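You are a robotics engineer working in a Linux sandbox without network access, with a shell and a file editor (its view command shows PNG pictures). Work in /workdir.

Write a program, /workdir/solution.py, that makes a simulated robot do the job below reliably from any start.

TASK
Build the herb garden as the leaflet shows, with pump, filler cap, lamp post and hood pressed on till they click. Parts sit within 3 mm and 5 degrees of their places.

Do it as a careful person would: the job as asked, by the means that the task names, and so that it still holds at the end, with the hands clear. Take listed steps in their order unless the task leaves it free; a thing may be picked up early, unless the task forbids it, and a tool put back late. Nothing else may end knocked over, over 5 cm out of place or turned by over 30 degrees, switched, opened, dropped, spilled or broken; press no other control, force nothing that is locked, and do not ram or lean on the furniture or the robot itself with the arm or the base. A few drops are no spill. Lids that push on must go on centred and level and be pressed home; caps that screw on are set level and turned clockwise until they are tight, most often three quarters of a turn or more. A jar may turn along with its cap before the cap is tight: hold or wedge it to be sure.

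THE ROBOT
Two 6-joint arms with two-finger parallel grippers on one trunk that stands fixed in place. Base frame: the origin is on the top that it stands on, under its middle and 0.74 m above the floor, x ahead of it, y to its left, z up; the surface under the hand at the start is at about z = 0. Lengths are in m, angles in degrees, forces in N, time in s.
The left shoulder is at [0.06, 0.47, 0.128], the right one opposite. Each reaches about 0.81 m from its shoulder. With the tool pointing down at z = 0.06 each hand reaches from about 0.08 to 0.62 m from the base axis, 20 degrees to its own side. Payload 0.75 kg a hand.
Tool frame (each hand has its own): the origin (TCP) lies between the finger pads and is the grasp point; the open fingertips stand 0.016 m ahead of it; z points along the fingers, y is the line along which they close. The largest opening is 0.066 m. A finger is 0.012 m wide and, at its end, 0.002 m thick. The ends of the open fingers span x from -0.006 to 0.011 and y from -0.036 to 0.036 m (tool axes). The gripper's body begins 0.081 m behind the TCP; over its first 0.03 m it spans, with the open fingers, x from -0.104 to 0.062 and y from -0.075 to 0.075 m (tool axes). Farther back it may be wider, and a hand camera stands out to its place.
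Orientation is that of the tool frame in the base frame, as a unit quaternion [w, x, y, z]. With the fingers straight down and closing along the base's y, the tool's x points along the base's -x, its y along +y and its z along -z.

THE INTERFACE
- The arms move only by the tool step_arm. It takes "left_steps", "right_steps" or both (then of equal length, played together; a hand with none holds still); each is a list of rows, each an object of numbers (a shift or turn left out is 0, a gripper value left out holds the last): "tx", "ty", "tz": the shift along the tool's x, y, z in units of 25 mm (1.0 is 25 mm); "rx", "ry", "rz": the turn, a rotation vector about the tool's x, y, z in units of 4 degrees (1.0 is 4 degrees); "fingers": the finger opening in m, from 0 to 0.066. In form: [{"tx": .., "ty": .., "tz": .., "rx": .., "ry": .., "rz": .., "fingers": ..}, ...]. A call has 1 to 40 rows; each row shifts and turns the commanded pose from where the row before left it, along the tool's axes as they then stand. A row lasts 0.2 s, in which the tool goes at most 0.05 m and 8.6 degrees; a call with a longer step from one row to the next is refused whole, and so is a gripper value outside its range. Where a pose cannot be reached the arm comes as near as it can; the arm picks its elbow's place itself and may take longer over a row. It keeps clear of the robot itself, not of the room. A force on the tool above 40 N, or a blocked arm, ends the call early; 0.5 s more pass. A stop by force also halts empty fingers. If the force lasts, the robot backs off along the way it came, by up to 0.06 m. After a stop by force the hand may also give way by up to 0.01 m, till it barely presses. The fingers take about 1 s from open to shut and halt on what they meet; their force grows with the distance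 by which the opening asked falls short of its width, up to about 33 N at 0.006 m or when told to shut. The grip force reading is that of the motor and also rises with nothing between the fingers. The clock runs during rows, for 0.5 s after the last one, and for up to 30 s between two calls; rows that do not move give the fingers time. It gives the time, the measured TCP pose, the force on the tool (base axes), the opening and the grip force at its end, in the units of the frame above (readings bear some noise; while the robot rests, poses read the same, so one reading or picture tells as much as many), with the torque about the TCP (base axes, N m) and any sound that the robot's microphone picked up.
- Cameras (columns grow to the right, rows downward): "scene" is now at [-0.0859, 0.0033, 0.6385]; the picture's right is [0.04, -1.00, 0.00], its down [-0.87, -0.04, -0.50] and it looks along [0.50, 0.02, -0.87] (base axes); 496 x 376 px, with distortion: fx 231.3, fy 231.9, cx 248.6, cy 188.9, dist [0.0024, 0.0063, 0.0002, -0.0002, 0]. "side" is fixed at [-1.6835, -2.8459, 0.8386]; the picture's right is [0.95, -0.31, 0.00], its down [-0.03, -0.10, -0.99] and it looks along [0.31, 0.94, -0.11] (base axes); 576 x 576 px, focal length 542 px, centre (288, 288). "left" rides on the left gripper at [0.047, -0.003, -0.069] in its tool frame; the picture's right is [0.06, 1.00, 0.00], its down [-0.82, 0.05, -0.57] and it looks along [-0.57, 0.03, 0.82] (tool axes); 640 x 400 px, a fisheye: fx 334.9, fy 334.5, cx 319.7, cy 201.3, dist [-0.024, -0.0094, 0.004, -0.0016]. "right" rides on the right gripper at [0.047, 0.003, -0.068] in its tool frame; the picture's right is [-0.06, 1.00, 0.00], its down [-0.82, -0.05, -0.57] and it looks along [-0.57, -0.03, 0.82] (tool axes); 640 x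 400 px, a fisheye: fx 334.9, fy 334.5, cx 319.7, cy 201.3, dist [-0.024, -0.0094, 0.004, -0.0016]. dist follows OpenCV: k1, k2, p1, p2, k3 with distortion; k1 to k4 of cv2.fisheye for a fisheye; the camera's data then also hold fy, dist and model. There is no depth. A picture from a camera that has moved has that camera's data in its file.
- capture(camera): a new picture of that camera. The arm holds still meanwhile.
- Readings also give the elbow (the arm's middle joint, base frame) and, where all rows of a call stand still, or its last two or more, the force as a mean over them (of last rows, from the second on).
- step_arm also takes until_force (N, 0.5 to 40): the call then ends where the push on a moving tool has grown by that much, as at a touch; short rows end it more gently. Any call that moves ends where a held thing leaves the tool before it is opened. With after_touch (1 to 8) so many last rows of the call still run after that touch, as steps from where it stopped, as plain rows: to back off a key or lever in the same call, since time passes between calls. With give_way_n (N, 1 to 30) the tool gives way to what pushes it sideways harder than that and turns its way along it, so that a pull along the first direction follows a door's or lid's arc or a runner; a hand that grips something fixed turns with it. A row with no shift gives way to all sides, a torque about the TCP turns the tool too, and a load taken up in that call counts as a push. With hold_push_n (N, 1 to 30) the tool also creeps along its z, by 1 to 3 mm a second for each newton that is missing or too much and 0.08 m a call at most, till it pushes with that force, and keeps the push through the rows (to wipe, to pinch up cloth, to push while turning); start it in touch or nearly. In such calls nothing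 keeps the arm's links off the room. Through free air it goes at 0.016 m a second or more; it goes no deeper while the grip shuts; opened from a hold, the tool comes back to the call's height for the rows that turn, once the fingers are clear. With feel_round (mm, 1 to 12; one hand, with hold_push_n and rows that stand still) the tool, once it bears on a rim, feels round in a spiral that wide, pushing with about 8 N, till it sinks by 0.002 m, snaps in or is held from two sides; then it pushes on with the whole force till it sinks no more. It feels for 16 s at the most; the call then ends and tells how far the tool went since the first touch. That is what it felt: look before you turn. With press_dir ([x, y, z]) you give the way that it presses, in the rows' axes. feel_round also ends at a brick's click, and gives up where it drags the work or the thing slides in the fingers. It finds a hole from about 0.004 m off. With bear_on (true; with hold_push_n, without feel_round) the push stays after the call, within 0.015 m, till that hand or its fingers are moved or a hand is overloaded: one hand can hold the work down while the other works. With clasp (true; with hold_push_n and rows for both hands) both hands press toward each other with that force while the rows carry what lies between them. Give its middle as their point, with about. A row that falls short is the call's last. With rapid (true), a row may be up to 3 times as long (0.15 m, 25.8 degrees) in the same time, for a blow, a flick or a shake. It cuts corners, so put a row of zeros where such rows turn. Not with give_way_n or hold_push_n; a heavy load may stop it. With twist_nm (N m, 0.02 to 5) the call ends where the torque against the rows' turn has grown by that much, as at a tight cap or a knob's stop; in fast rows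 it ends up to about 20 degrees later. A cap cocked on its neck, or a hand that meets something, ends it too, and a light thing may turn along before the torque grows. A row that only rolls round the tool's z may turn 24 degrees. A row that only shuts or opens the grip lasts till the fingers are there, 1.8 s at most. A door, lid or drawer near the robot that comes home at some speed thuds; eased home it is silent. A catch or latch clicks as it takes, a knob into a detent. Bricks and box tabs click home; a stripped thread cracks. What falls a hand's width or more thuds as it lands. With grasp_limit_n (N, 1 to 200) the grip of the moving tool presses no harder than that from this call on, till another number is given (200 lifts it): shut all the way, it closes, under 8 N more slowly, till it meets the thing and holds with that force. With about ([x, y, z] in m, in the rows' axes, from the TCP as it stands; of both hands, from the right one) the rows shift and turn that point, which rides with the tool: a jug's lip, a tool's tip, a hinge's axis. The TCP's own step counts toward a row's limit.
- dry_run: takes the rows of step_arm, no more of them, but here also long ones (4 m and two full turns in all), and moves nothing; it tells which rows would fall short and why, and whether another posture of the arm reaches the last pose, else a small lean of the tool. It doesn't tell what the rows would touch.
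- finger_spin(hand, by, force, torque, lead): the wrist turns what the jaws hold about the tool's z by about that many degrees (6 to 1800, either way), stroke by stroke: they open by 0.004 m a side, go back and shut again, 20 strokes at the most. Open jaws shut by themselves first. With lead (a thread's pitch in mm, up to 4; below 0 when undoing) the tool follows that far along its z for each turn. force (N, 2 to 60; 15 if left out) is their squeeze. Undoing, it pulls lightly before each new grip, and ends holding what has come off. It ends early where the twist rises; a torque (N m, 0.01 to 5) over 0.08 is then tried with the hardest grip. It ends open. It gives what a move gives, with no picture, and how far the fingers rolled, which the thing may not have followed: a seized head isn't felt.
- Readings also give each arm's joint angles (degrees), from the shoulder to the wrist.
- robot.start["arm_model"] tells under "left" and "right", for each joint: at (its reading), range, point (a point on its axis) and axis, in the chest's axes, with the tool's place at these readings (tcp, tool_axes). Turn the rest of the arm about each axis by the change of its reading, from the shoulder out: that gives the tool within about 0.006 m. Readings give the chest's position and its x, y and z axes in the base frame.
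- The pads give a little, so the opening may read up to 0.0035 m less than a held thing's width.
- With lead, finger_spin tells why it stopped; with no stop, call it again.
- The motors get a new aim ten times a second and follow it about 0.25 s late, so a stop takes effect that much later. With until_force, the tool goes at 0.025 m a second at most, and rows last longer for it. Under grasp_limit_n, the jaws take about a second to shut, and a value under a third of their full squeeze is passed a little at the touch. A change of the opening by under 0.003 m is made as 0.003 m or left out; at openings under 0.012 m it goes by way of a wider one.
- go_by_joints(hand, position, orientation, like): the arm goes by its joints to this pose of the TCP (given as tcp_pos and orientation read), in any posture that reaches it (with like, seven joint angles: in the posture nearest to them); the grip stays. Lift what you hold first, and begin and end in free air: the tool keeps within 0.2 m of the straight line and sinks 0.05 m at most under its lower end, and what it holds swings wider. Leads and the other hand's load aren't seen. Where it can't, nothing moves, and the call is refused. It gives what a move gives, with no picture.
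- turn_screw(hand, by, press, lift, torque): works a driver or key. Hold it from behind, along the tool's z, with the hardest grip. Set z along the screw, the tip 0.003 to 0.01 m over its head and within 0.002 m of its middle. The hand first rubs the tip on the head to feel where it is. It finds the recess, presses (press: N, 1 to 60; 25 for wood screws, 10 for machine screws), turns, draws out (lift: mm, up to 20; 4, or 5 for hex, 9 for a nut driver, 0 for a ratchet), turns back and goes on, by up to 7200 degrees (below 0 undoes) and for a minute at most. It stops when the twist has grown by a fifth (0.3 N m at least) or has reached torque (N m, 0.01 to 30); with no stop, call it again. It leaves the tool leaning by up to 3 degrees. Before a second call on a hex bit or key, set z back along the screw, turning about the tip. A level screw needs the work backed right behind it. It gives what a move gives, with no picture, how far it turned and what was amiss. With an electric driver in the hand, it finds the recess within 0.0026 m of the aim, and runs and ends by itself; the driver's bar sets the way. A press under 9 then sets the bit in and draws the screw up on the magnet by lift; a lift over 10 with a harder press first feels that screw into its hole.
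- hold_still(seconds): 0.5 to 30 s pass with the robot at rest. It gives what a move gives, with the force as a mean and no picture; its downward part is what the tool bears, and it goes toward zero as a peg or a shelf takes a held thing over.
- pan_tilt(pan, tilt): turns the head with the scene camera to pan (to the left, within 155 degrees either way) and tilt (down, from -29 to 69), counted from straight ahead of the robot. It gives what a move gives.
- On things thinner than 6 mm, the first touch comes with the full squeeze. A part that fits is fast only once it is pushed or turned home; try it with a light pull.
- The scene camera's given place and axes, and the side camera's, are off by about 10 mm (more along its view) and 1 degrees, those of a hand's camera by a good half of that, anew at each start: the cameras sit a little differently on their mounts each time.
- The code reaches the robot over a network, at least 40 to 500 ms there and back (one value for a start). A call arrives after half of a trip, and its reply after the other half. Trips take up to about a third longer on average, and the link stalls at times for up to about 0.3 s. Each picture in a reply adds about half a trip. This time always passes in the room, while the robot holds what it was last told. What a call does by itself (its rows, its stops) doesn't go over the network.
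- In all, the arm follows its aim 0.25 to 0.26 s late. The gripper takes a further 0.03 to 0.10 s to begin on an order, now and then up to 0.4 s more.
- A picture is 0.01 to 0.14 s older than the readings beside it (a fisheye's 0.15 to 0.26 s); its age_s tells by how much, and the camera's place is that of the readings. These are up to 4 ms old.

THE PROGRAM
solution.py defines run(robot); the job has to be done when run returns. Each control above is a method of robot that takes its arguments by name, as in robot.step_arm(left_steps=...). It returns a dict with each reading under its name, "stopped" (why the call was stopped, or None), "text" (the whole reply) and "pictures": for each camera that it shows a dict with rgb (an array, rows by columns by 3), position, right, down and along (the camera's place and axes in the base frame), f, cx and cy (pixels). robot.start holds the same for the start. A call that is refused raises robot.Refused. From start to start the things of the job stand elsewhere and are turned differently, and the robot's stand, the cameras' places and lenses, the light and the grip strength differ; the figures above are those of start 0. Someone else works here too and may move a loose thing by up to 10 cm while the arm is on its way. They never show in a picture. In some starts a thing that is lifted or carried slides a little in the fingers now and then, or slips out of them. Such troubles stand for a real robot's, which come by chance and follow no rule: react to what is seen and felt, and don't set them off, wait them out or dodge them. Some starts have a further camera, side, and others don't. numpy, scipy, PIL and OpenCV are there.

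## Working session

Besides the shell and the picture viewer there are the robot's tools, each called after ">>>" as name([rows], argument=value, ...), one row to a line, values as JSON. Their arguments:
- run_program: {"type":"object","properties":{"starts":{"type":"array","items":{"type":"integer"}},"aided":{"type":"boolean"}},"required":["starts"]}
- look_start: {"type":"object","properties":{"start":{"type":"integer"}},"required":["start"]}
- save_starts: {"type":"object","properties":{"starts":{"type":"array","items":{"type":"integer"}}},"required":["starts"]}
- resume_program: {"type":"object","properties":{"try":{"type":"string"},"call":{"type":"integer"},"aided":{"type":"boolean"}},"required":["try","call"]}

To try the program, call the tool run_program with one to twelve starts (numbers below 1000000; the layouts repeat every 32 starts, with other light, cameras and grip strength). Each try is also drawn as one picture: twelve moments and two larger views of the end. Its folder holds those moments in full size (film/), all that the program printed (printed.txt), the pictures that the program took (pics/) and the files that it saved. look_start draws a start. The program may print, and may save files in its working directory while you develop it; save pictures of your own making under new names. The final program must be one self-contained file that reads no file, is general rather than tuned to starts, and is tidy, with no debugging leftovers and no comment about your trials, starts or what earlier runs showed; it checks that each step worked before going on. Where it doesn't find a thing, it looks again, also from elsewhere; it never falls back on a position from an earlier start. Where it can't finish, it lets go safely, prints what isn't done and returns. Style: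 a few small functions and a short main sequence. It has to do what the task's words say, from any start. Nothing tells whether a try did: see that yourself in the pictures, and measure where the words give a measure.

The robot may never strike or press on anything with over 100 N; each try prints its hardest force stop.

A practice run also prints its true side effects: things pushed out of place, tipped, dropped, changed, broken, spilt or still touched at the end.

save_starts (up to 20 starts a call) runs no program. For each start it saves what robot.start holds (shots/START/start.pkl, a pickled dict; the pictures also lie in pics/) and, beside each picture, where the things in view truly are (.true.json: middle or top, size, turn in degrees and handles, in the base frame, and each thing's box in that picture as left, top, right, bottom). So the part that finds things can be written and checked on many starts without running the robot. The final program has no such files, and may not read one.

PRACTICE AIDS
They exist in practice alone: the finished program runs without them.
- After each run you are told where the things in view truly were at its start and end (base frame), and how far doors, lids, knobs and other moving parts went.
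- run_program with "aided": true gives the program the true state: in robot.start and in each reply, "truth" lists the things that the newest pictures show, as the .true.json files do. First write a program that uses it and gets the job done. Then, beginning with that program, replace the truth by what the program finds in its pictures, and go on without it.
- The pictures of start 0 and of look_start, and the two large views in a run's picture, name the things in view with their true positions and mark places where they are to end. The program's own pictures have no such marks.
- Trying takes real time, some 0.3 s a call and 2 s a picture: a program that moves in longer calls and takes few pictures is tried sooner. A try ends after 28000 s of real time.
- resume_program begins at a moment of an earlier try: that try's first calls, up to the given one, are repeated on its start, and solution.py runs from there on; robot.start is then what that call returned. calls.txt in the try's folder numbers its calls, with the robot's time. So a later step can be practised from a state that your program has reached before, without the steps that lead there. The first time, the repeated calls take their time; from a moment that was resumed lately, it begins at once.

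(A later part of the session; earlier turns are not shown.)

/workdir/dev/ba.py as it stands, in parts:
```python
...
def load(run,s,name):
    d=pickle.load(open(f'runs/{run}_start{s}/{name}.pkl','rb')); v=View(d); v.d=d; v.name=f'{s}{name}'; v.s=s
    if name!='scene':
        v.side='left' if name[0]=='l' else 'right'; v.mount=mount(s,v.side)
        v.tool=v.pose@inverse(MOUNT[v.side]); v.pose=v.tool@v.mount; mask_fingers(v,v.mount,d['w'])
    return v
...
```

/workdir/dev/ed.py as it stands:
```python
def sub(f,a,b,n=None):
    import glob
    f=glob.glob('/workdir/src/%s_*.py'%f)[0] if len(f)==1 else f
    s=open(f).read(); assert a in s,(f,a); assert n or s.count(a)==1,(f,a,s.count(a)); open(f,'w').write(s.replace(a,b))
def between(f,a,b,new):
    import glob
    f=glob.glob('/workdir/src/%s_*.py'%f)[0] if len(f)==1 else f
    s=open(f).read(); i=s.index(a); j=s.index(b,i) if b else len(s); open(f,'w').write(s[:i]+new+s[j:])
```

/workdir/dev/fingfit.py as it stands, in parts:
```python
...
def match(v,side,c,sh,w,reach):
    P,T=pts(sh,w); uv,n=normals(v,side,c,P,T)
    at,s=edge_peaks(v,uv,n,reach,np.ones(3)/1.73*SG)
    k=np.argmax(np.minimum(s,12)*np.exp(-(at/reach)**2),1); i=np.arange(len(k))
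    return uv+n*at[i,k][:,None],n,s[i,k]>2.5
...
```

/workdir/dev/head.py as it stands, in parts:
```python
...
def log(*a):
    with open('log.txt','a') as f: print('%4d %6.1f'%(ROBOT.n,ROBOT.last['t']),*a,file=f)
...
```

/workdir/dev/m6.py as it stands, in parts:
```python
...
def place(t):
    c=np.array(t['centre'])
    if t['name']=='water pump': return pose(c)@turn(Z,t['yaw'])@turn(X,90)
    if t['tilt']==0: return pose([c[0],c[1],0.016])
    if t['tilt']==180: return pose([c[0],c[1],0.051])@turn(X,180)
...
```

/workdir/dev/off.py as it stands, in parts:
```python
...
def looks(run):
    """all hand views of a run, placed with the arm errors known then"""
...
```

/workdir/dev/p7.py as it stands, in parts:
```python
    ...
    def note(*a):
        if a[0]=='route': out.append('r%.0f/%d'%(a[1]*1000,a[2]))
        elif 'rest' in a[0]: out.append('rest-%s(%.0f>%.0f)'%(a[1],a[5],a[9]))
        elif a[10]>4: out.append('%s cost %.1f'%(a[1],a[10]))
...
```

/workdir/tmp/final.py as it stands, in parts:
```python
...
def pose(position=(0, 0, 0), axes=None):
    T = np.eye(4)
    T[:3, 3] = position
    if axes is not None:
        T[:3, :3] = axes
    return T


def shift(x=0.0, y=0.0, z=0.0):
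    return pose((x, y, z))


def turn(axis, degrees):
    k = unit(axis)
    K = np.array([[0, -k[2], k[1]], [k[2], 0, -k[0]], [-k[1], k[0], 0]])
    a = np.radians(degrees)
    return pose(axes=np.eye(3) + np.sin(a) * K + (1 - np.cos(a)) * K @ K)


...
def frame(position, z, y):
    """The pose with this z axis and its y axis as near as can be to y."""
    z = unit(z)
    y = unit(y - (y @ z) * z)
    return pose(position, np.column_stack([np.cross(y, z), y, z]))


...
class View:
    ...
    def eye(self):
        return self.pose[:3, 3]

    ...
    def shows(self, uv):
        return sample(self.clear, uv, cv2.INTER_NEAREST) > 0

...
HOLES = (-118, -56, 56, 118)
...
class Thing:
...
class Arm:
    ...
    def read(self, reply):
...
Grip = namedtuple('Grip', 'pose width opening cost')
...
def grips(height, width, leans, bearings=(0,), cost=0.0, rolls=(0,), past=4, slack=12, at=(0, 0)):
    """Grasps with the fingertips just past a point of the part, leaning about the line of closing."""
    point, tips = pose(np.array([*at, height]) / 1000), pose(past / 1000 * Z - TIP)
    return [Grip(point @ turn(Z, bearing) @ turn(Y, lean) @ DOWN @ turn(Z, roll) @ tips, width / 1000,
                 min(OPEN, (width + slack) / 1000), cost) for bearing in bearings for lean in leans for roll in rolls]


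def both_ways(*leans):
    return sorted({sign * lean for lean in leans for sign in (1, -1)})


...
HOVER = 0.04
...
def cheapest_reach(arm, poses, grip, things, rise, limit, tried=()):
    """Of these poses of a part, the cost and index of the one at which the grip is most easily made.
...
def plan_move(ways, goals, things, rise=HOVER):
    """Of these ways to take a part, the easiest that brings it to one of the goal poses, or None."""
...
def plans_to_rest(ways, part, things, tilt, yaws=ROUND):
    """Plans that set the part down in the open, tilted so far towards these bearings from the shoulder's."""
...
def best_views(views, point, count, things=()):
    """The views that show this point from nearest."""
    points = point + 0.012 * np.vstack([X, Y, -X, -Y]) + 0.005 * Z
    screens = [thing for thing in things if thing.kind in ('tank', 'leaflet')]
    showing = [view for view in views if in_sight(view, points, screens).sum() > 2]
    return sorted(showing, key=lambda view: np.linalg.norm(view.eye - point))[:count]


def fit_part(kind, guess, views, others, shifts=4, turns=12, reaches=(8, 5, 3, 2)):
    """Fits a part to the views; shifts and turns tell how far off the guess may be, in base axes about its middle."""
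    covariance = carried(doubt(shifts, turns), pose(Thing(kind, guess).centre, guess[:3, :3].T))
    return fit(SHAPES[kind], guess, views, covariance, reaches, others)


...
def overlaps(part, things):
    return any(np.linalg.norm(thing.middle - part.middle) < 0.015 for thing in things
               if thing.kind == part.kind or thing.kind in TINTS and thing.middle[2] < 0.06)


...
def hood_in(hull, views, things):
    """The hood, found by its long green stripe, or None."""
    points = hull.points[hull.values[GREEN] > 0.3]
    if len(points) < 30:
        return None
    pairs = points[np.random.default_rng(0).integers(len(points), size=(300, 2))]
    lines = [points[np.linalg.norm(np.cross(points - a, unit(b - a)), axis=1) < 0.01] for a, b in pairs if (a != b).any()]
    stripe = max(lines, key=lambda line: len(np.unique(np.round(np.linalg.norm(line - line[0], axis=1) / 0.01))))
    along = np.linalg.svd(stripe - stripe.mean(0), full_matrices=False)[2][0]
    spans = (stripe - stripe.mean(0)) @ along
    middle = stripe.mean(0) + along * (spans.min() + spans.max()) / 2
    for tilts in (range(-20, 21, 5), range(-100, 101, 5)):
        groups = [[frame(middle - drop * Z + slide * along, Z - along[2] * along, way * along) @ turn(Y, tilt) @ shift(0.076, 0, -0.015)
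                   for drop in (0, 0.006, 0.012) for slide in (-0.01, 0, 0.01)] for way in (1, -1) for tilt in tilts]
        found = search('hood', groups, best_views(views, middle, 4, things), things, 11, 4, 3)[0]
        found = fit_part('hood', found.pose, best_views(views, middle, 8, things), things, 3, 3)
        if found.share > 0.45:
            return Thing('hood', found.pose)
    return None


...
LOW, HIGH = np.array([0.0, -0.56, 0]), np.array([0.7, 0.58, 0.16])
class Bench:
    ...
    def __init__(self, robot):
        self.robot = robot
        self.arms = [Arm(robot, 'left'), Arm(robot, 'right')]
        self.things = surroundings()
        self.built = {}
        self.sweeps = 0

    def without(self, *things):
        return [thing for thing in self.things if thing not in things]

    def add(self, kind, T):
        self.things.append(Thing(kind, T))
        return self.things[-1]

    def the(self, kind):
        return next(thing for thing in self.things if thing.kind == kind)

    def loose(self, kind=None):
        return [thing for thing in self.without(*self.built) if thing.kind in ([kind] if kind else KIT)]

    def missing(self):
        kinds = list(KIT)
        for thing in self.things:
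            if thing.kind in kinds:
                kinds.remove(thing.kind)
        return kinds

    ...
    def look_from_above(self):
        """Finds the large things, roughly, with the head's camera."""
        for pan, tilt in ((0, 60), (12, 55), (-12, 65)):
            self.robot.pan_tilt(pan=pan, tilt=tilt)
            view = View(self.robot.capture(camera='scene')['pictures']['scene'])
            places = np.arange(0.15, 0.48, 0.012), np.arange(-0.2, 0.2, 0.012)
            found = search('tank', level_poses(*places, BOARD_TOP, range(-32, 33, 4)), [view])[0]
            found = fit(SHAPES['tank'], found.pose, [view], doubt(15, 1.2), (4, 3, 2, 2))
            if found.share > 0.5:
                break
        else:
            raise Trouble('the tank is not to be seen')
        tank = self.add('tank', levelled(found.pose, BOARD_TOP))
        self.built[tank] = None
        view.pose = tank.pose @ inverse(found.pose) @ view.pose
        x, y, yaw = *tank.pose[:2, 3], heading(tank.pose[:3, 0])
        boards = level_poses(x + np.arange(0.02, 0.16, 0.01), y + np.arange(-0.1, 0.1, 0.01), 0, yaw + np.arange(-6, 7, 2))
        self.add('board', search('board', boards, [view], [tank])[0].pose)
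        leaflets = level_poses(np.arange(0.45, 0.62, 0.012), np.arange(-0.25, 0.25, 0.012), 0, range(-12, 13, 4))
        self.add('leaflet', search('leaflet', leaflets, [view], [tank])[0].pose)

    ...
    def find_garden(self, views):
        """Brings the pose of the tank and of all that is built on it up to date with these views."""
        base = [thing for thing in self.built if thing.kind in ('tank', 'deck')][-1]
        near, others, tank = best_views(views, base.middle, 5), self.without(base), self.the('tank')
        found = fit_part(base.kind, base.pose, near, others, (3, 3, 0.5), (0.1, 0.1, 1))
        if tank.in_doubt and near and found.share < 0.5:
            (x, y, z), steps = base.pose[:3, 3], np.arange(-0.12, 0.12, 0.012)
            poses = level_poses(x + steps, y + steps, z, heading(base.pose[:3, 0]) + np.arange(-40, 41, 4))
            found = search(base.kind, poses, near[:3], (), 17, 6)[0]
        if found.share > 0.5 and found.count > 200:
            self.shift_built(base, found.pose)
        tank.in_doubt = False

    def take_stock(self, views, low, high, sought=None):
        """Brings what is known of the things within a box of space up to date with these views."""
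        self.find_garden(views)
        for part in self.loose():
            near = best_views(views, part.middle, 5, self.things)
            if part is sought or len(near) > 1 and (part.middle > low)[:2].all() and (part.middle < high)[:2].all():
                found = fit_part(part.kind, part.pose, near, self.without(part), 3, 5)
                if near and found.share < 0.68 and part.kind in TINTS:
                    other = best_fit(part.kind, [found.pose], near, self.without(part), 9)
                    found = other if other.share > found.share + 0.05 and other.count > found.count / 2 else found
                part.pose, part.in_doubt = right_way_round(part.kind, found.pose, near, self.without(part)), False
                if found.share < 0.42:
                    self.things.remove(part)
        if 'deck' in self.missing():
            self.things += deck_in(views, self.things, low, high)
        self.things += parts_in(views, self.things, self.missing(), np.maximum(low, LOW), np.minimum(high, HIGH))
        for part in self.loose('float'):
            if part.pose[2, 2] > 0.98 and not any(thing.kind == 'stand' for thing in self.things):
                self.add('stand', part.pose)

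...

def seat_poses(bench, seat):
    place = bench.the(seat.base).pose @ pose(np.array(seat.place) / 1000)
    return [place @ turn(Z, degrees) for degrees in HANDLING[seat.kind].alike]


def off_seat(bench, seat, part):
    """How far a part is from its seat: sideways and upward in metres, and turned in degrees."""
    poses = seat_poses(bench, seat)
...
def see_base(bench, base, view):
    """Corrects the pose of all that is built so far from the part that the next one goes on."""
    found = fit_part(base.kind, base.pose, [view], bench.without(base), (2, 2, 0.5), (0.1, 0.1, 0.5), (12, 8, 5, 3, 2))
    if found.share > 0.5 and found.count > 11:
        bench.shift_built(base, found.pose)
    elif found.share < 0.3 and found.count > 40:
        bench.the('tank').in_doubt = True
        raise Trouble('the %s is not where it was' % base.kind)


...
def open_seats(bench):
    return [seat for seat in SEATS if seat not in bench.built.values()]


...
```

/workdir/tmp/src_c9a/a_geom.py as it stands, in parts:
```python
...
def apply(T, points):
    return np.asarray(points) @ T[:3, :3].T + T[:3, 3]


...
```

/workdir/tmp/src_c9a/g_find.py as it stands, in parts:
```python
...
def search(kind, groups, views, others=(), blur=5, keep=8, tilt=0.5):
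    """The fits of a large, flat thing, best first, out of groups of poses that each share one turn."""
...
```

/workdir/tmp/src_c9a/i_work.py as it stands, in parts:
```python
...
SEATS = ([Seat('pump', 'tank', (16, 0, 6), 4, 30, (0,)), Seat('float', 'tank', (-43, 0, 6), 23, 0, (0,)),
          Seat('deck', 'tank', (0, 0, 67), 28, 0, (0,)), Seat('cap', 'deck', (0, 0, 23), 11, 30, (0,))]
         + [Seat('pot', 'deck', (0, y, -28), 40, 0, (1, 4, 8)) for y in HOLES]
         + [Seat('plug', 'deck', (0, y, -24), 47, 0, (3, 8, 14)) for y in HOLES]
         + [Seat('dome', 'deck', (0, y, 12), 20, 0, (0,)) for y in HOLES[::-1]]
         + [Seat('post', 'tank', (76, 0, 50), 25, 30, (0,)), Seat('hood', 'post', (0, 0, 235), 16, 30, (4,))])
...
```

```bash
cd /workdir && cat > tmp/e.py <<'E'
exec(open('dev/ed.py').read())
sub('i',"bench.without(base), (2, 2, 0.5), (0.1, 0.1, 0.5)","bench.without(base), (1, 1, 0.5), (0.1, 0.1, 0.5)")
sub('h',"near, others, (3, 3, 0.5), (0.1, 0.1, 1))","near, others, (3, 3, 0.5), (0.1, 0.1, 1), (16, 12, 8, 5, 3, 2))")
sub('h',"""    def take_stock(self""",'''    def find_seated(self, views):
        """Finds a missing part that has fallen into the seat that was next, where little of it shows."""
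        for seat in open_seats(self):
            if seat.kind == open_seats(self)[0].kind and seat.kind in self.missing():
                part = Thing(seat.kind, seat_poses(self, seat)[0])
                found = fit_part(part.kind, part.pose, best_views(views, part.middle, 5), self.things, 1, 2, (5, 3, 2))
                note('seated?', seat.kind, seat.place[1], found.share, found.count)
                if found.share > 0.62 and found.count > 150 and not overlaps(part, self.things):
                    self.add(part.kind, found.pose)

    def take_stock(self''')
sub('h',"""np.minimum(high, HIGH))
        for part in self.loose('float')""","""np.minimum(high, HIGH))
        self.find_seated(views)
        for part in self.loose('float')""")
E
python tmp/e.py && python dev/final.py && awk 'length>130{print FILENAME": "FNR": "$0}' tmp/final.py; cat dev/final.py; cat src/a_geom.py | sed -n 30,70p; cat src/b_kin.py
```

```text
undefined set()
unused {None}
long [(876, 134), (986, 131), (1170, 133), (1254, 131), (1277, 136), (1319, 131), (1543, 131), (1745, 133)]
1897 lines
tmp/final.py: 876:     'hood': [grip for y in (-70, -35, 35, 70) for grip in grips(9, 50, both_ways(0, 15, 30, 45), (90, 270), abs(y) / 30, at=(-76, y))]
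tmp/final.py: 986:                 if not goals or plan_move(after, goals, things) or tilt != tilts[0] and any(plans_to_rest(after, part, things, 0)):
tmp/final.py: 1170:     fits = [fit_part(kind, T, views, others, (10, 10, 3), (tilt, tilt, 4), (blur, blur // 2 + 2, 3, 2, 2)) for _, T in starts[:keep]]
tmp/final.py: 1254:     for heights, tilts, rolls in (((0.01, 0.03), (86, 90, 94), [0]), ((0.01, 0.03, 0.07, 0.11, 0.14), range(54, 127, 4), [0, 90])):
tmp/final.py: 1277:         groups = [[frame(middle - drop * Z + slide * along, Z - along[2] * along, way * along) @ turn(Y, tilt) @ shift(0.076, 0, -0.015)
tmp/final.py: 1319:     places = np.array([shift(x, y, z) for x in xs for y in ys if abs(y) < 0.13 for z in np.arange(0.03, 0.11, 0.012)] or [shift()])
tmp/final.py: 1543: NUDGES = 0.0013 * np.array([(0, 0), (0, 0), (0, 1), (0, -1), (1, 0), (-1, 0), (1, 1), (-1, -1), (-1, 1), (1, -1), (0, 2), (0, -2)])
tmp/final.py: 1745:     reaches = [(*cheapest_reach(arm, poses, Grip(np.eye(4), 0, 0.04, 0), bench.without(part), HOVER, 12), arm) for arm in bench.arms]
# builds the tidy solution.py from src/
import glob,re,ast,builtins
src=''.join(open(f).read() for f in sorted(glob.glob('/workdir/src/[a-z]_*.py')))
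lines=[l for l in src.split('\n') if not re.match(r'\s*(if [^:]*: )?(note|review)\(',l)]
out='\n'.join(lines); tree=ast.parse(out)
names={n.id for n in ast.walk(tree) if isinstance(n,ast.Name) and isinstance(n.ctx,ast.Load)}
attrs={n.attr for n in ast.walk(tree) if isinstance(n,ast.Attribute) and isinstance(n.ctx,ast.Load)}
defs={n.id for n in ast.walk(tree) if isinstance(n,ast.Name) and not isinstance(n.ctx,ast.Load)}|{n.name for n in ast.walk(tree) if isinstance(n,(ast.FunctionDef,ast.ClassDef,ast.ExceptHandler))}|{n.arg for n in ast.walk(tree) if isinstance(n,ast.arg)}|{(a.asname or a.name) for n in ast.walk(tree) if isinstance(n,(ast.Import,ast.ImportFrom)) for a in n.names}
print('undefined',names-defs-set(dir(builtins))); print('unused',defs-names-attrs-{'_','run','__init__'})
print('long',[(i+1,len(l)) for i,l in enumerate(lines) if len(l)>130])
open('/workdir/tmp/final.py','w').write(out); print(len(lines),'lines')
def shift(x=0.0, y=0.0, z=0.0):
    return pose((x, y, z))


def turn(axis, degrees):
    k = unit(axis)
    K = np.array([[0, -k[2], k[1]], [k[2], 0, -k[0]], [-k[1], k[0], 0]])
    a = np.radians(degrees)
    return pose(axes=np.eye(3) + np.sin(a) * K + (1 - np.cos(a)) * K @ K)


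def apply(T, points):
    return np.asarray(points) @ T[:3, :3].T + T[:3, 3]


def motion(step):
    """The pose for a shift (m) and a rotation vector (rad)."""
    return pose(step[:3], cv2.Rodrigues(np.array(step[3:6], float))[0])


def step_of(T):
    return np.r_[T[:3, 3], Rotation.from_matrix(T[:3, :3]).as_rotvec()]


def angle(u, v):
    return np.degrees(np.arccos(np.clip(unit(u) @ unit(v), -1, 1)))


def heading(v):
    return np.degrees(np.arctan2(v[1], v[0]))


def frame(position, z, y):
    """The pose with this z axis and its y axis as near as can be to y."""
    z = unit(z)
    y = unit(y - (y @ z) * z)
    return pose(position, np.column_stack([np.cross(y, z), y, z]))


# ---------------------------------------------------------------- arm kinematics

UPPER_ARM, FOREARM, HAND = np.array([0.0595, 0, 0.3]), 0.3, 0.2
FLANGE = np.array([[0, 0, 1.0], [0, 1, 0], [-1, 0, 0]])
LOWEST = np.array([-165, -95, 12, -160, 14, -165.0])
HIGHEST = np.array([165, 66, 168, 160, 119, 165.0])


def spin(axis, degrees):
    """The rotation matrix about axis 0, 1 or 2."""
    c, s = math.cos(math.radians(degrees)), math.sin(math.radians(degrees))
    return np.array(([[1, 0, 0], [0, c, -s], [0, s, c]], [[c, 0, s], [0, 1, 0], [-s, 0, c]],
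                     [[c, -s, 0], [s, c, 0], [0, 0, 1]])[axis])


def forward(q):
    """The tool's pose seen from the shoulder, for six joint angles."""
    R = spin(2, q[0]) @ spin(1, q[1])
    elbow = R @ UPPER_ARM
    R = R @ spin(1, q[2] - 90)
    wrist = elbow + FOREARM * R[:, 0]
    R = R @ spin(0, q[3]) @ spin(1, q[4]) @ spin(0, q[5]) @ FLANGE
    return pose(wrist + HAND * R[:, 2], R)


def backward(T):
    """The joint angles for a tool pose seen from the shoulder, or None beyond reach."""
    x, y, z = T[:3, 3] - HAND * T[:3, 2]
    out, upper = math.hypot(x, y), math.hypot(UPPER_ARM[0], UPPER_ARM[2])
    span, crank = math.hypot(out, z), math.atan2(UPPER_ARM[0], UPPER_ARM[2])
    if not 0.1 < span < upper + FOREARM:
        return None
    rise = math.atan2(z, out) + math.acos((upper ** 2 + span ** 2 - FOREARM ** 2) / (2 * upper * span))
    bend = math.acos((upper ** 2 + FOREARM ** 2 - span ** 2) / (2 * upper * FOREARM))
    q = np.degrees([math.atan2(y, x), math.pi / 2 - crank - rise, crank + math.pi - bend])
    M = (spin(2, q[0]) @ spin(1, q[1] + q[2] - 90)).T @ T[:3, :3] @ FLANGE.T
    wrist = math.atan2(M[1, 0], -M[2, 0]), math.acos(max(-1, min(1, M[0, 0]))), math.atan2(M[0, 1], M[0, 2])
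    return np.concatenate([q, np.degrees(wrist)])


def jacobian(q):
    """The tool's shift (m) and turn (rad) in base axes per degree of each joint."""
    T = forward(q)
    J = np.array([step_of(inverse(T) @ forward(q + 0.01 * e)) for e in np.eye(6)]).T / 0.01
    return np.vstack([T[:3, :3] @ J[:3], T[:3, :3] @ J[3:]])


def rows_along(path):
    """The rows of step_arm that lead the tool through these joint angles."""
    poses = [forward(q) for q in path]
    steps = [step_of(inverse(a) @ b) / ([0.025] * 3 + [np.radians(4)] * 3) for a, b in zip(poses, poses[1:])]
    return [dict(zip(('tx', 'ty', 'tz', 'rx', 'ry', 'rz'), map(float, step))) for step in steps]
```

```bash
cd /workdir && cat > tmp/e.py <<'E'
exec(open('dev/ed.py').read())
sub('f',"""    'hood': [grip for y in (-70, -35, 35, 70) for grip in grips(9, 50, both_ways(0, 15, 30, 45), (90, 270), abs(y) / 30, at=(-76, y))]
    + grips(9, 24, both_ways(0, 15), (0, 180), 1, at=(-32, 0)),""","""    'hood': grips(9, 24, both_ways(0, 15), (0, 180), 1, at=(-32, 0)) + [
        grip for y in both_ways(35, 70) for grip in grips(9, 50, both_ways(0, 15, 30, 45), (90, 270), abs(y) / 30, at=(-76, y))],""")
sub('f',"""                if not goals or plan_move(after, goals, things) or tilt != tilts[0] and any(plans_to_rest(after, part, things, 0)):
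""","""                if (not goals or plan_move(after, goals, things)
                        or tilt != tilts[0] and any(plans_to_rest(after, part, things, 0))):
""")
sub('g',"""    fits = [fit_part(kind, T, views, others, (10, 10, 3), (tilt, tilt, 4), (blur, blur // 2 + 2, 3, 2, 2)) for _, T in starts[:keep]]
""","""    reaches = blur, blur // 2 + 2, 3, 2, 2
    fits = [fit_part(kind, T, views, others, (10, 10, 3), (tilt, tilt, 4), reaches) for _, T in starts[:keep]]
""")
sub('g',"""    for heights, tilts, rolls in (((0.01, 0.03), (86, 90, 94), [0]), ((0.01, 0.03, 0.07, 0.11, 0.14), range(54, 127, 4), [0, 90])):
""","""    lying, leaning = ((0.01, 0.03), (86, 90, 94), [0]), ((0.01, 0.03, 0.07, 0.11, 0.14), range(54, 127, 4), [0, 90])
    for heights, tilts, rolls in (lying, leaning):
""")
sub('g',"""        groups = [[frame(middle - drop * Z + slide * along, Z - along[2] * along, way * along) @ turn(Y, tilt) @ shift(0.076, 0, -0.015)
                   for drop in (0, 0.006, 0.012) for slide in (-0.01, 0, 0.01)] for way in (1, -1) for tilt in tilts]
""","""        groups = [[frame(place, Z - along[2] * along, way * along) @ turn(Y, tilt) @ shift(0.076, 0, -0.015) for place in places]
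                  for way in (1, -1) for tilt in tilts]
""")
sub('g',"""    for tilts in (range(-20, 21, 5), range(-100, 101, 5)):""","""    places = [middle - drop * Z + slide * along for drop in (0, 0.006, 0.012) for slide in (-0.01, 0, 0.01)]
    for tilts in (range(-20, 21, 5), range(-100, 101, 5)):""")
sub('g',"""    places = np.array([shift(x, y, z) for x in xs for y in ys if abs(y) < 0.13 for z in np.arange(0.03, 0.11, 0.012)] or [shift()])
""","""    heights = np.arange(0.03, 0.11, 0.012)
    places = np.array([shift(x, y, z) for x in xs for y in ys if abs(y) < 0.13 for z in heights] or [shift()])
""")
sub('i',"""NUDGES = 0.0013 * np.array([(0, 0), (0, 0), (0, 1), (0, -1), (1, 0), (-1, 0), (1, 1), (-1, -1), (-1, 1), (1, -1), (0, 2), (0, -2)])""",
"""NUDGES = 0.0013 * np.array([(0, 0), (0, 0), (0, 1), (0, -1), (1, 0), (-1, 0),
                            (1, 1), (-1, -1), (-1, 1), (1, -1), (0, 2), (0, -2)])""")
sub('i',"""    reaches = [(*cheapest_reach(arm, poses, Grip(np.eye(4), 0, 0.04, 0), bench.without(part), HOVER, 12), arm) for arm in bench.arms]
""","""    fingertips = Grip(np.eye(4), 0, 0.04, 0)
    reaches = [(*cheapest_reach(arm, poses, fingertips, bench.without(part), HOVER, 12), arm) for arm in bench.arms]
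""")
E
python tmp/e.py && python dev/final.py
cat > dev/z4.py <<'E'
exec(open('/workdir/dev/off.py').read())
A={}
for run in sorted(glob.glob('/workdir/runs/02[124]_*')):
    if 'DONE' not in open(run+'/log.txt').read(): continue
    L=looks(run.split('/')[-1]); s=int(run.split('start')[1])
    first=L[min(L)]['truth']; f=[t for d in L.values() for t in d['truth'] or [] if t['name']=='level float'][0]['centre']; tank=np.array([f[0]-0.1553,f[1]-0.300])
    last={}
    for n in sorted(L):
        for t in L[n]['truth'] or []:
            c=np.array(t['centre']); r=c[:2]-tank
            if t['name'] in('pot deck','filler cap','lamp post','lamp hood','level float','water pump'): last[t['name'],0]=t
            elif abs(r[0])<.01 and c[2]>.07 and min(abs(r[1]*1000-h) for h in HOLES)<10: last[t['name'],min(HOLES,key=lambda h:abs(r[1]*1000-h))]=t
    deck=last['pot deck',0]
    for (k,h),t in last.items():
        r=(np.array(t['centre'][:2])-tank)*1000-[0,h]; rd=(np.array(t['centre'][:2])-deck['centre'][:2])*1000-[0,h]
        A.setdefault(k,[]).append([*r,*rd,t['tilt'],t['centre'][2]*1000,s,h])
for k,a in A.items():
    a=np.array(a); m=np.median(a[:,:2],0)
    print(k,len(a),'median',m,'sd',a[:,:2].std(0),'max from tank %.2f'%np.hypot(*(a[:,:2]-m*(k not in('net pot','seed plug','seedling dome'))).T).max(),'max from deck %.2f'%np.hypot(*a[:,2:4].T).max(),'tilt max',a[:,4].max(),'z',a[:,5].min(),a[:,5].max())
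    if k in('net pot','seed plug','seedling dome'): print('   sorted tank',np.sort(np.hypot(*a[:,:2].T))[-8:],'deck',np.sort(np.hypot(*a[:,2:4].T))[-8:],'tilts',np.sort(a[:,4])[-6:])
print(first[0])
E
python dev/z4.py
```

```text
undefined set()
unused {None}
long []
1904 lines
level float 31 median [-42.7   0. ] sd [0.72 0.71] max from tank 3.16 max from deck 44.01 tilt max 0.0 z 66.0 66.0
pot deck 31 median [0.3 0. ] sd [0.78 0.86] max from tank 3.16 max from deck 0.00 tilt max 0.0 z 100.0 100.0
water pump 31 median [15.3  0. ] sd [0.49 0.47] max from tank 2.00 max from deck 16.03 tilt max 0.0 z 45.0 45.0
filler cap 31 median [0.3 0. ] sd [0.78 0.86] max from tank 3.16 max from deck 0.00 tilt max 0.0 z 113.0 113.0
net pot 124 median [0.3 0. ] sd [1.03 1.04] max from tank 5.39 max from deck 3.00 tilt max 0.0 z 81.0 81.0
   sorted tank [2.39 2.51 2.62 2.62 3.05 3.05 4.41 5.39] deck [1.41 1.41 1.41 2.   2.   2.   2.24 3.  ] tilts [0. 0. 0. 0. 0. 0.]
seed plug 124 median [0.3 0. ] sd [1.13 1.18] max from tank 6.38 max from deck 3.16 tilt max 0.0 z 88.0 88.0
   sorted tank [2.62 2.62 3.08 3.27 3.45 3.45 4.74 6.38] deck [2.24 2.24 2.24 2.24 2.24 2.24 3.   3.16] tilts [0. 0. 0. 0. 0. 0.]
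seedling dome 124 median [0.3 0. ] sd [1.02 1.12] max from tank 5.66 max from deck 2.83 tilt max 0.0 z 115.0 115.0
   sorted tank [2.51 2.51 2.51 2.62 3.05 3.27 3.86 5.66] deck [2.24 2.24 2.24 2.24 2.24 2.83 2.83 2.83] tilts [0. 0. 0. 0. 0. 0.]
{'name': 'level float', 'centre': [0.411, 0.299, 0.06], 'size': [0.018, 0.018, 0.088], 'yaw': -90.0, 'tilt': 0, 'foot_top_z': [0.016, 0.104]}
```

```bash
cd /workdir && cat > dev/z5.py <<'E'
exec(open('/workdir/dev/off.py').read())
import re
for run in sorted(glob.glob('/workdir/runs/'+sys.argv[1])):
    L=looks(run.split('/')[-1]); steps=[(int(m.group(1)),m.group(2)) for m in re.finditer(r'(?m)^ *(\d+) .*?===== (\w+ \S+)',open(run+'/log.txt').read())]
    f=[t for d in L.values() for t in d['truth'] or [] if t['name']=='level float'][0]['centre']; tank=np.array([f[0]-0.155,f[1]-0.300]); prev=None; s=''
    for n in sorted(L):
        for t in L[n]['truth'] or []:
            if t['name']=='pot deck' and abs(t['centre'][2]-.1)<.001:
                v=(*np.round((t['centre'][:2]-tank)*1000).astype(int).tolist(),int(round((t['yaw']+90))))
                if v!=prev: s+=' %s@%d(%s)'%(v,n,[k for m,k in steps if m<n][-1].split()[0]); prev=v
    print(run.split('/')[-1],s.replace(', ',','))
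E
python dev/z5.py '02[124]_*'
```

```text
021_start101  (1,0,0)@185(deck) (0,-1,0)@209(cap) (0,0,0)@337(pot)
021_start102  (0,0,0)@150(deck) (-1,0,0)@176(cap) (0,0,0)@566(hood)
021_start103  (0,0,0)@184(deck) (0,1,0)@216(cap) (1,0,0)@324(pot) (0,0,0)@507(dome) (3,-1,1)@782(hood)
021_start105  (0,0,0)@172(deck) (-1,0,0)@196(cap) (0,0,0)@250(pot) (0,1,0)@328(pot) (-1,2,0)@430(plug)
021_start108  (0,0,0)@209(deck) (0,1,0)@263(cap) (0,-1,0)@292(pot) (0,1,0)@316(pot) (0,0,0)@687(hood)
021_start109  (0,0,0)@174(deck) (0,-1,0)@533(post)
021_start111  (0,0,0)@162(deck) (-1,1,0)@186(cap) (0,1,0)@307(plug)
021_start116  (0,1,0)@174(deck) (0,2,0)@221(pot) (-1,2,0)@348(plug)
021_start96  (0,1,0)@179(deck) (0,0,0)@585(hood)
021_start97  (-1,0,0)@179(deck) (-1,1,0)@207(cap) (0,1,0)@322(plug) (0,0,0)@447(dome)
021_start98  (-1,1,0)@185(deck) (-1,2,0)@212(cap) (-1,1,0)@276(pot) (-1,2,0)@346(plug) (0,1,0)@583(hood)
021_start99  (0,1,0)@181(deck) (-1,0,0)@408(plug)
022_start112  (0,0,0)@203(deck) (0,1,0)@231(cap)
022_start113  (0,0,0)@284(deck) (0,1,0)@311(cap) (0,0,0)@530(plug) (-1,0,0)@776(hood)
022_start114  (1,0,0)@330(deck)
022_start115  (0,0,0)@172(deck) (1,-1,0)@298(pot) (0,-1,0)@648(post)
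022_start117  (0,1,0)@198(deck)
022_start118  (0,0,0)@175(deck) (1,0,0)@202(cap) (0,0,0)@268(pot) (0,-1,0)@288(pot) (0,0,0)@360(plug) (-1,-1,0)@411(plug) (-1,0,0)@460(dome) (0,0,0)@548(post)
022_start119 
022_start120  (0,1,0)@205(deck) (0,2,0)@344(pot) (0,1,0)@419(pot) (0,2,0)@450(plug) (0,1,0)@773(post)
022_start121  (0,1,0)@238(deck) (-1,1,0)@268(cap) (-1,0,0)@372(pot) (0,0,0)@751(hood)
022_start122  (0,0,0)@214(deck) (1,0,0)@264(pot) (0,-1,0)@408(plug) (-1,0,0)@430(plug) (0,0,0)@642(post)
022_start123  (0,1,0)@193(deck) (1,1,0)@265(cap) (0,1,0)@287(pot)
022_start125  (0,0,0)@205(deck) (-1,0,0)@231(cap) (-1,-1,0)@337(pot)
024_start128  (-1,1,0)@228(deck) (-1,0,0)@255(cap) (0,0,0)@464(plug) (0,-1,0)@610(dome)
024_start129  (0,1,0)@173(deck) (1,1,0)@361(plug)
024_start130  (0,1,0)@183(deck) (-1,0,0)@277(pot) (-1,1,0)@351(plug) (1,-1,0)@451(plug)
024_start131  (0,0,0)@227(deck) (1,1,0)@331(pot) (0,1,0)@352(pot)
024_start132  (0,-1,0)@219(deck) (-1,1,0)@250(cap)
024_start133  (0,-1,0)@169(deck) (0,0,0)@193(cap)
024_start134  (0,1,0)@151(deck) (-1,1,0)@403(plug)
024_start135  (0,0,0)@185(deck) (0,1,0)@366(plug)
024_start136  (0,1,0)@191(deck) (0,0,0)@221(cap)
024_start137  (-1,1,0)@174(deck) (-1,0,0)@447(dome)
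024_start138  (1,1,0)@192(deck) (0,1,0)@216(cap) (0,0,0)@581(post)
024_start139  (0,1,0)@164(deck) (-1,2,0)@190(cap) (-1,1,0)@365(plug)
```

```bash
cd /workdir && sed -i "s/f\[0\]-0.1553/f[0]-0.155/; s/glob.glob('\/workdir\/runs\/02\[124\]_\*')/glob.glob('\/workdir\/runs\/'+sys.argv[1])/" dev/z4.py && cat >> dev/z4.py <<'E'
for k in('net pot','seed plug','seedling dome'):
    a=np.array(A[k]); print(k,[(int(r[6]),int(r[7]),round(r[0]),round(r[1]),'deck',round(r[2]),round(r[3])) for r in a if np.hypot(*r[:2])>2.1])
E
python dev/z4.py '024_*' | tail -16; cat runs/024_start128/pics/000_scene.json | head -c 600; ls start0/pics; python - <<'E'
import json
d=json.load(open('/workdir/shots/0/pics/000_scene.true.json')) if __import__('os').path.exists('/workdir/shots/0/pics/000_scene.true.json') else None
print(str(d)[:1500])
E
```

```text
level float 12 median [-43.   0.] sd [0.49 0.64] max from tank 1.00 max from deck 44.01 tilt max 0.0 z 66.0 66.0
pot deck 12 median [0.  0.5] sd [0.69 0.75] max from tank 1.80 max from deck 0.00 tilt max 0.0 z 100.0 100.0
water pump 12 median [15.  0.] sd [0.28 0.47] max from tank 1.41 max from deck 16.03 tilt max 0.0 z 45.0 45.0
filler cap 12 median [0.  0.5] sd [0.69 0.75] max from tank 1.80 max from deck 0.00 tilt max 0.0 z 113.0 113.0
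net pot 48 median [0. 0.] sd [0.94 1.01] max from tank 2.83 max from deck 1.41 tilt max 0.0 z 81.0 81.0
   sorted tank [2.24 2.24 2.24 2.24 2.24 2.24 2.83 2.83] deck [1.41 1.41 1.41 1.41 1.41 1.41 1.41 1.41] tilts [0. 0. 0. 0. 0. 0.]
seed plug 48 median [0. 0.] sd [1.08 1.22] max from tank 3.61 max from deck 2.24 tilt max 0.0 z 88.0 88.0
   sorted tank [2.24 2.24 2.24 2.24 2.83 3.16 3.61 3.61] deck [2.   2.   2.   2.24 2.24 2.24 2.24 2.24] tilts [0. 0. 0. 0. 0. 0.]
seedling dome 48 median [0. 0.] sd [0.9  1.07] max from tank 2.24 max from deck 2.24 tilt max 0.0 z 115.0 115.0
   sorted tank [2.24 2.24 2.24 2.24 2.24 2.24 2.24 2.24] deck [1.41 1.41 1.41 1.41 2.   2.   2.24 2.24] tilts [0. 0. 0. 0. 0. 0.]
{'name': 'level float', 'centre': [0.411, 0.299, 0.06], 'size': [0.018, 0.018, 0.088], 'yaw': -90.0, 'tilt': 0, 'foot_top_z': [0.016, 0.104]}
net pot [(129, -118, 2, 2, 'deck', 1, 1), (129, -56, 2, 1, 'deck', 1, 0), (132, 56, -1, 2, 'deck', 0, 1), (134, -118, -1, 2, 'deck', 0, 1), (134, 56, -2, 2, 'deck', -1, 1), (134, 118, -1, 2, 'deck', 0, 1), (137, 118, -2, -1, 'deck', -1, -1), (139, -118, -1, 2, 'deck', 0, 1)]
seed plug [(128, -56, -1, -2, 'deck', -1, -1), (128, 56, -1, -2, 'deck', -1, -1), (129, -118, 2, 1, 'deck', 1, 0), (129, -56, 2, 1, 'deck', 1, 0), (134, -118, -2, 3, 'deck', -1, 2), (134, -56, -1, 3, 'deck', 0, 2), (134, 118, -2, 3, 'deck', -1, 2), (137, 118, -2, -1, 'deck', -1, -1), (138, -118, 2, 1, 'deck', 2, 1), (139, -118, -1, 2, 'deck', 0, 1), (139, -56, -2, 2, 'deck', -1, 1), (139, 118, -1, 2, 'deck', 0, 1)]
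seedling dome [(129, -56, 2, 1, 'deck', 1, 0), (129, -118, 2, 1, 'deck', 1, 0), (134, 118, -1, 2, 'deck', 0, 1), (134, 56, -1, 2, 'deck', 0, 1), (134, -56, -1, 2, 'deck', 0, 1), (137, 118, -2, -1, 'deck', -1, -1), (138, -118, 2, 1, 'deck', 2, 1), (139, -118, -1, 2, 'deck', 0, 1)]
{"position": [-0.0828, 0.0074, 0.6419], "right": [0.0958, -0.9954, 0.0], "down": [-0.8393, -0.0808, -0.5377], "along": [0.5352, 0.0515, -0.8432], "f": 219.6, "cx": 248.6, "cy": 188.9, "fy": 220.2, "dist": [0.0024, 0.0063, 0.0002, -0.0002, 0], "model": "radial", "age_s": 0.047}000_left.json
000_left.png
000_right.json
000_right.png
000_scene.json
000_scene.png
000_side.json
000_side.png
{'time_s': 0.0, 'things': [{'name': 'level float', 'centre': [0.411, 0.299, 0.06], 'size': [0.018, 0.018, 0.088], 'yaw': -90.0, 'tilt': 0, 'foot_top_z': [0.016, 0.104], 'box': [166, 132, 176, 151]}, {'name': 'pot deck', 'centre': [0.44, -0.001, 0.033], 'size': [0.31, 0.124, 0.034], 'yaw': -90.0, 'tilt': 0, 'foot_top_z': [0.016, 0.05], 'box': [215, 131, 310, 163]}, {'name': 'net pot', 'centre': [0.236, 0.219, 0.042], 'size': [0.047, 0.047, 0.051], 'yaw': -90.0, 'tilt': 0, 'foot_top_z': [0.016, 0.067], 'box': [176, 182, 194, 202]}, {'name': 'seed plug', 'centre': [0.242, 0.466, 0.013], 'size': [0.029, 0.029, 0.058], 'yaw': 163.0, 'tilt': 86, 'foot_top_z': [-0.007, 0.033], 'box': [97, 187, 121, 197]}, {'name': 'seedling dome', 'centre': [0.223, -0.211, 0.036], 'size': [0.054, 0.054, 0.04], 'yaw': -90.0, 'tilt': 0, 'foot_top_z': [0.016, 0.056], 'box': [323, 194, 345, 216]}, {'name': 'net pot', 'centre': [0.094, 0.288, 0.026], 'size': [0.047, 0.047, 0.051], 'yaw': 91.0, 'tilt': 180, 'foot_top_z': [0.0, 0.051], 'box': [143, 233, 164, 252]}, {'name': 'seed plug', 'centre': [0.192, 0.462, 0.013], 'size': [0.029, 0.029, 0.058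], 'yaw': 164.0, 'tilt': 86, 'foot_top_z': [-0.007, 0.033], 'box': [92, 202, 116, 212]}, {'name': 'seedling dome', 'centre': [0.305, -0.211, 0.036], 'size': [0.054, 0.054, 0.04], 'yaw': -90.0, 'tilt': 0, 'foot_top_z': [0.016, 0.056], 'box': [320, 171, 341, 191]}, {'name': 'net pot', 'centre': [0.295, 0.412, 0.042], 'size': [0.047, 0.047, 0.051], 'yaw': -103.0, 'ti
```

View /workdir/runs/024_start138/film.png

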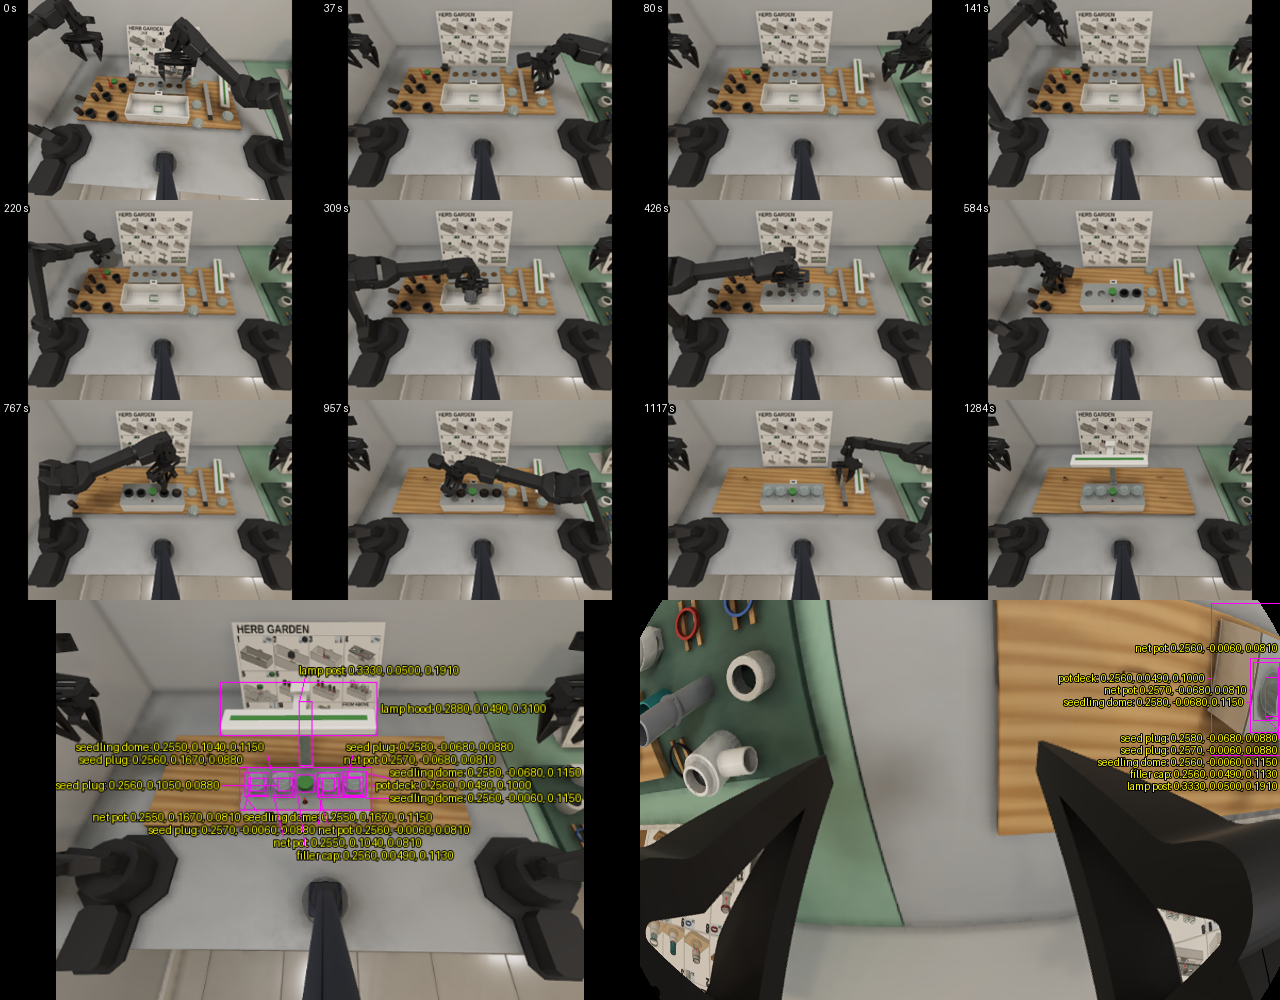

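```bash
cd /workdir && cat > dev/z6.py <<'E'
exec(open('/workdir/dev/off.py').read())
import re
NAME={'pot':'net pot','plug':'seed plug','dome':'seedling dome','deck':'pot deck'}
rows=[]
for run in sorted(glob.glob('/workdir/runs/'+sys.argv[1])):
    L=looks(run.split('/')[-1]); log=open(run+'/log.txt').read().split('\n'); ns=sorted(L); s=int(run.split('start')[1])
    f=[t for d in L.values() for t in d['truth'] or [] if t['name']=='level float'][0]['centre']; tank=np.array([f[0]-0.1553,f[1]-0.2997])
    tank0=[T for k,T in L[[n for n in ns if n>60][0]]['things'] if k=='tank'][0]
    for i,l in enumerate(log):
        m=re.match(r' *(\d+) .* CHECKPOINT s(\d+)',l)
        if not m or not 4<=int(m.group(2))<=15: continue
        n=int(m.group(1)); seat=SEATS[int(m.group(2))]
        if n not in L: continue
        back=log[max(0,i-8):i][::-1]
        low=[x for x in back if ' lower 0.0' in x]; see=[x for x in back if ' see ' in x]
        if not low or not see: continue
        track=np.array(re.search(r'\[(.*?)\]',low[0]).group(1).split(),float)[:2]; dsee=np.array(re.search(r'\[(.*?)\]',see[0]).group(1).split(),float)[:2]
        hy=seat.place[1]/1000; tr=L[n]['truth']
        c=[t for t in tr if t['name']==NAME[seat.kind] and np.linalg.norm(t['centre'][:2]-tank-[0,hy])<.01]; dk=[t for t in tr if t['name']=='pot deck']
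        if not c or not dk: continue
        th=L[n]['things']; tankb=[T for k,T in th if k=='tank'][0]; deckb=[T for k,T in th if k=='deck'][0]
        aimed=apply(deckb,[0,hy,0])[:2]-apply(tank0,[0,hy,0])[:2]
        rows.append([s,int(m.group(2)),*(c[0]['centre'][:2]-tank-[0,hy])*1000,*(dk[0]['centre'][:2]-tank)*1000,*aimed*1000,*track,*dsee])
R=np.array(rows); np.save('/workdir/tmp/z6.npy',R)
print('start seat | true-tank | deck-tank | aimed-tank0 | track | see')
for s in map(int,sys.argv[2:]):
    for r in R[R[:,0]==s]: print('%d %2d | %4.1f %4.1f | %4.1f %4.1f | %4.1f %4.1f | %4.1f %4.1f | %4.1f %4.1f'%tuple(r))
for name,lo in (('pot',4),('plug',8),('dome',12)):
    a=R[(R[:,1]>=lo)&(R[:,1]<lo+4)]; print(name,len(a),'mean',a[:,2:].mean(0),'sd',a[:,2:].std(0))
    for ax in (0,1):
        Xm=np.c_[a[:,[4+ax,6+ax,8+ax,10+ax]],np.ones(len(a))]; w=np.linalg.lstsq(Xm,a[:,2+ax],rcond=None)[0]; print('   axis',ax,'true = deck,aimed,track,see,1:',w,'res %.2f'%(Xm@w-a[:,2+ax]).std(), 'corr deck/aimed %.2f'%np.corrcoef(a[:,4+ax],a[:,6+ax])[0,1])
E
python dev/z6.py '02[124]_*' 134 139
```

```text
start seat | true-tank | deck-tank | aimed-tank0 | track | see
134  4 | -0.7  0.7 |  0.3  0.7 | -0.4  1.0 | -0.6 -0.5 | -0.7  0.4
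134  5 | -0.7  1.7 |  0.3  0.7 | -0.9  1.4 |  0.0  0.0 |  0.2  1.2
134  6 | -0.7  1.7 |  0.3  0.7 | -0.2  1.4 | -0.5  0.2 | -0.7 -0.1
134  7 |  0.3 -0.3 |  0.3  0.7 |  0.0  0.8 |  0.4 -1.3 |  0.5 -0.8
134  8 |  0.3  2.7 |  0.3  0.7 | -0.8  1.0 |  0.3  2.0 |  0.9  1.7
134  9 |  1.3  1.7 |  0.3  0.7 |  0.2  2.5 | -0.2 -2.3 |  0.2 -1.3
134 10 | -0.7  0.7 | -0.7  0.7 |  0.8  0.2 |  0.2  0.0 | -1.3  1.4
134 11 | -0.7  1.7 | -0.7  0.7 | -1.5  1.9 | -0.2  0.3 | -0.5 -0.6
134 12 | -0.7  1.7 | -0.7  0.7 | -1.3  1.6 | -0.3  0.5 |  0.5  0.6
134 13 | -0.7  1.7 | -0.7  0.7 | -1.1  2.2 | -0.2 -0.3 | -0.6  0.2
134 14 | -0.7  1.7 | -0.7  0.7 | -0.7  2.7 | -0.3  0.1 | -0.1 -0.1
134 15 | -0.7  0.7 | -0.7  0.7 | -1.1  0.8 | -0.1  0.6 | -0.1  0.3
139  4 | -0.7  0.7 | -0.7  1.7 | -0.8  1.4 | -0.1 -0.3 |  0.1 -0.4
139  5 |  0.3  0.7 | -0.7  1.7 | -0.3  1.4 |  0.3 -0.6 |  0.7 -0.2
139  6 | -0.7  0.7 | -0.7  1.7 | -0.5  0.9 | -0.1  0.1 | -0.1 -0.3
139  7 |  0.3  0.7 | -0.7  1.7 | -0.6  1.7 |  0.7 -0.5 |  0.5 -0.6
139  8 | -1.7  2.7 | -0.7  1.7 | -0.2  1.5 | -1.1  0.9 | -1.2  1.5
139  9 | -2.7  1.7 | -0.7  1.7 | -0.9  0.7 | -0.6  0.1 | -1.1  1.3
139 10 | -0.7 -0.3 | -0.7  0.7 | -0.1  0.7 | -0.5 -0.7 | -0.8  0.5
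139 11 | -0.7  1.7 | -0.7  0.7 | -1.8  1.1 | -0.1  0.6 | -0.2  0.4
139 12 |  0.3  0.7 | -0.7  0.7 | -0.9  1.5 |  1.1 -0.3 |  0.9 -0.6
139 13 |  0.3  0.7 | -0.7  0.7 | -0.8  1.0 |  0.8  0.4 |  0.7  0.4
139 14 | -0.7  0.7 | -0.7  0.7 | -1.0  0.5 |  0.8  0.5 |  0.7  1.1
139 15 | -0.7  1.7 | -0.7  0.7 | -1.3  1.1 |  0.5  1.1 |  0.2  1.1
pot 140 mean [ 0.2   0.47  0.09  0.31 -0.13  0.76  0.16 -0.22  0.11  0.13] sd [0.84 1.02 0.6  0.73 0.59 0.71 0.64 0.74 0.67 0.78]
   axis 0 true = deck,aimed,track,see,1: [0.28 0.67 0.12 0.69 0.16] res 0.40 corr deck/aimed 0.60
   axis 1 true = deck,aimed,track,see,1: [ 0.25  0.69  0.23  0.71 -0.18] res 0.37 corr deck/aimed 0.64
plug 140 mean [ 0.19  0.44  0.13  0.27  0.04  0.29  0.13 -0.15 -0.22  0.28] sd [1.03 1.22 0.64 0.79 0.66 1.08 0.51 0.8  0.78 1.19]
   axis 0 true = deck,aimed,track,see,1: [0.48 0.51 0.25 0.56 0.2 ] res 0.68 corr deck/aimed 0.54
   axis 1 true = deck,aimed,track,see,1: [0.35 0.69 0.23 0.57 0.01] res 0.60 corr deck/aimed 0.43
dome 143 mean [ 0.15 -0.04  0.06  0.19 -0.01  0.32  0.    0.19  0.07  0.07] sd [0.94 1.08 0.64 0.83 0.64 0.94 0.56 0.72 0.62 0.7 ]
   axis 0 true = deck,aimed,track,see,1: [0.1  0.87 0.3  0.78 0.1 ] res 0.37 corr deck/aimed 0.73
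   axis 1 true = deck,aimed,track,see,1: [ 0.14  0.8   0.1   0.74 -0.4 ] res 0.33 corr deck/aimed 0.70
```

```bash
cd /workdir && cat > tmp/e.py <<'E'
exec(open('dev/ed.py').read())
sub('i','''def seat_poses(bench, seat):
    place = bench.the(seat.base).pose @ pose(np.array(seat.place) / 1000)
    return''','''def seat_poses(bench, seat):
    """The poses of a part in its seat. Loose parts keep nearer to the tank's lines than the deck, which has some play."""
    place = bench.the(seat.base).pose @ pose(np.array(seat.place) / 1000)
    play = (apply(bench.origin, np.array(seat.place) / 1000) - place[:3, 3])[:2]
    if seat.base == 'deck' and not seat.force and np.hypot(*play) < 0.003:
        place = shift(*0.7 * play) @ place
    return''')
sub('h',"""        self.built[tank] = None
""","""        self.built[tank], self.origin = None, tank.pose
""")
sub('h',"""        self.built = {}
""","""        self.built, self.origin = {}, None
""")
E
python tmp/e.py && python dev/final.py && dev/mk
```

```text
undefined set()
unused {None}
long []
1908 lines
2028 solution.py
```

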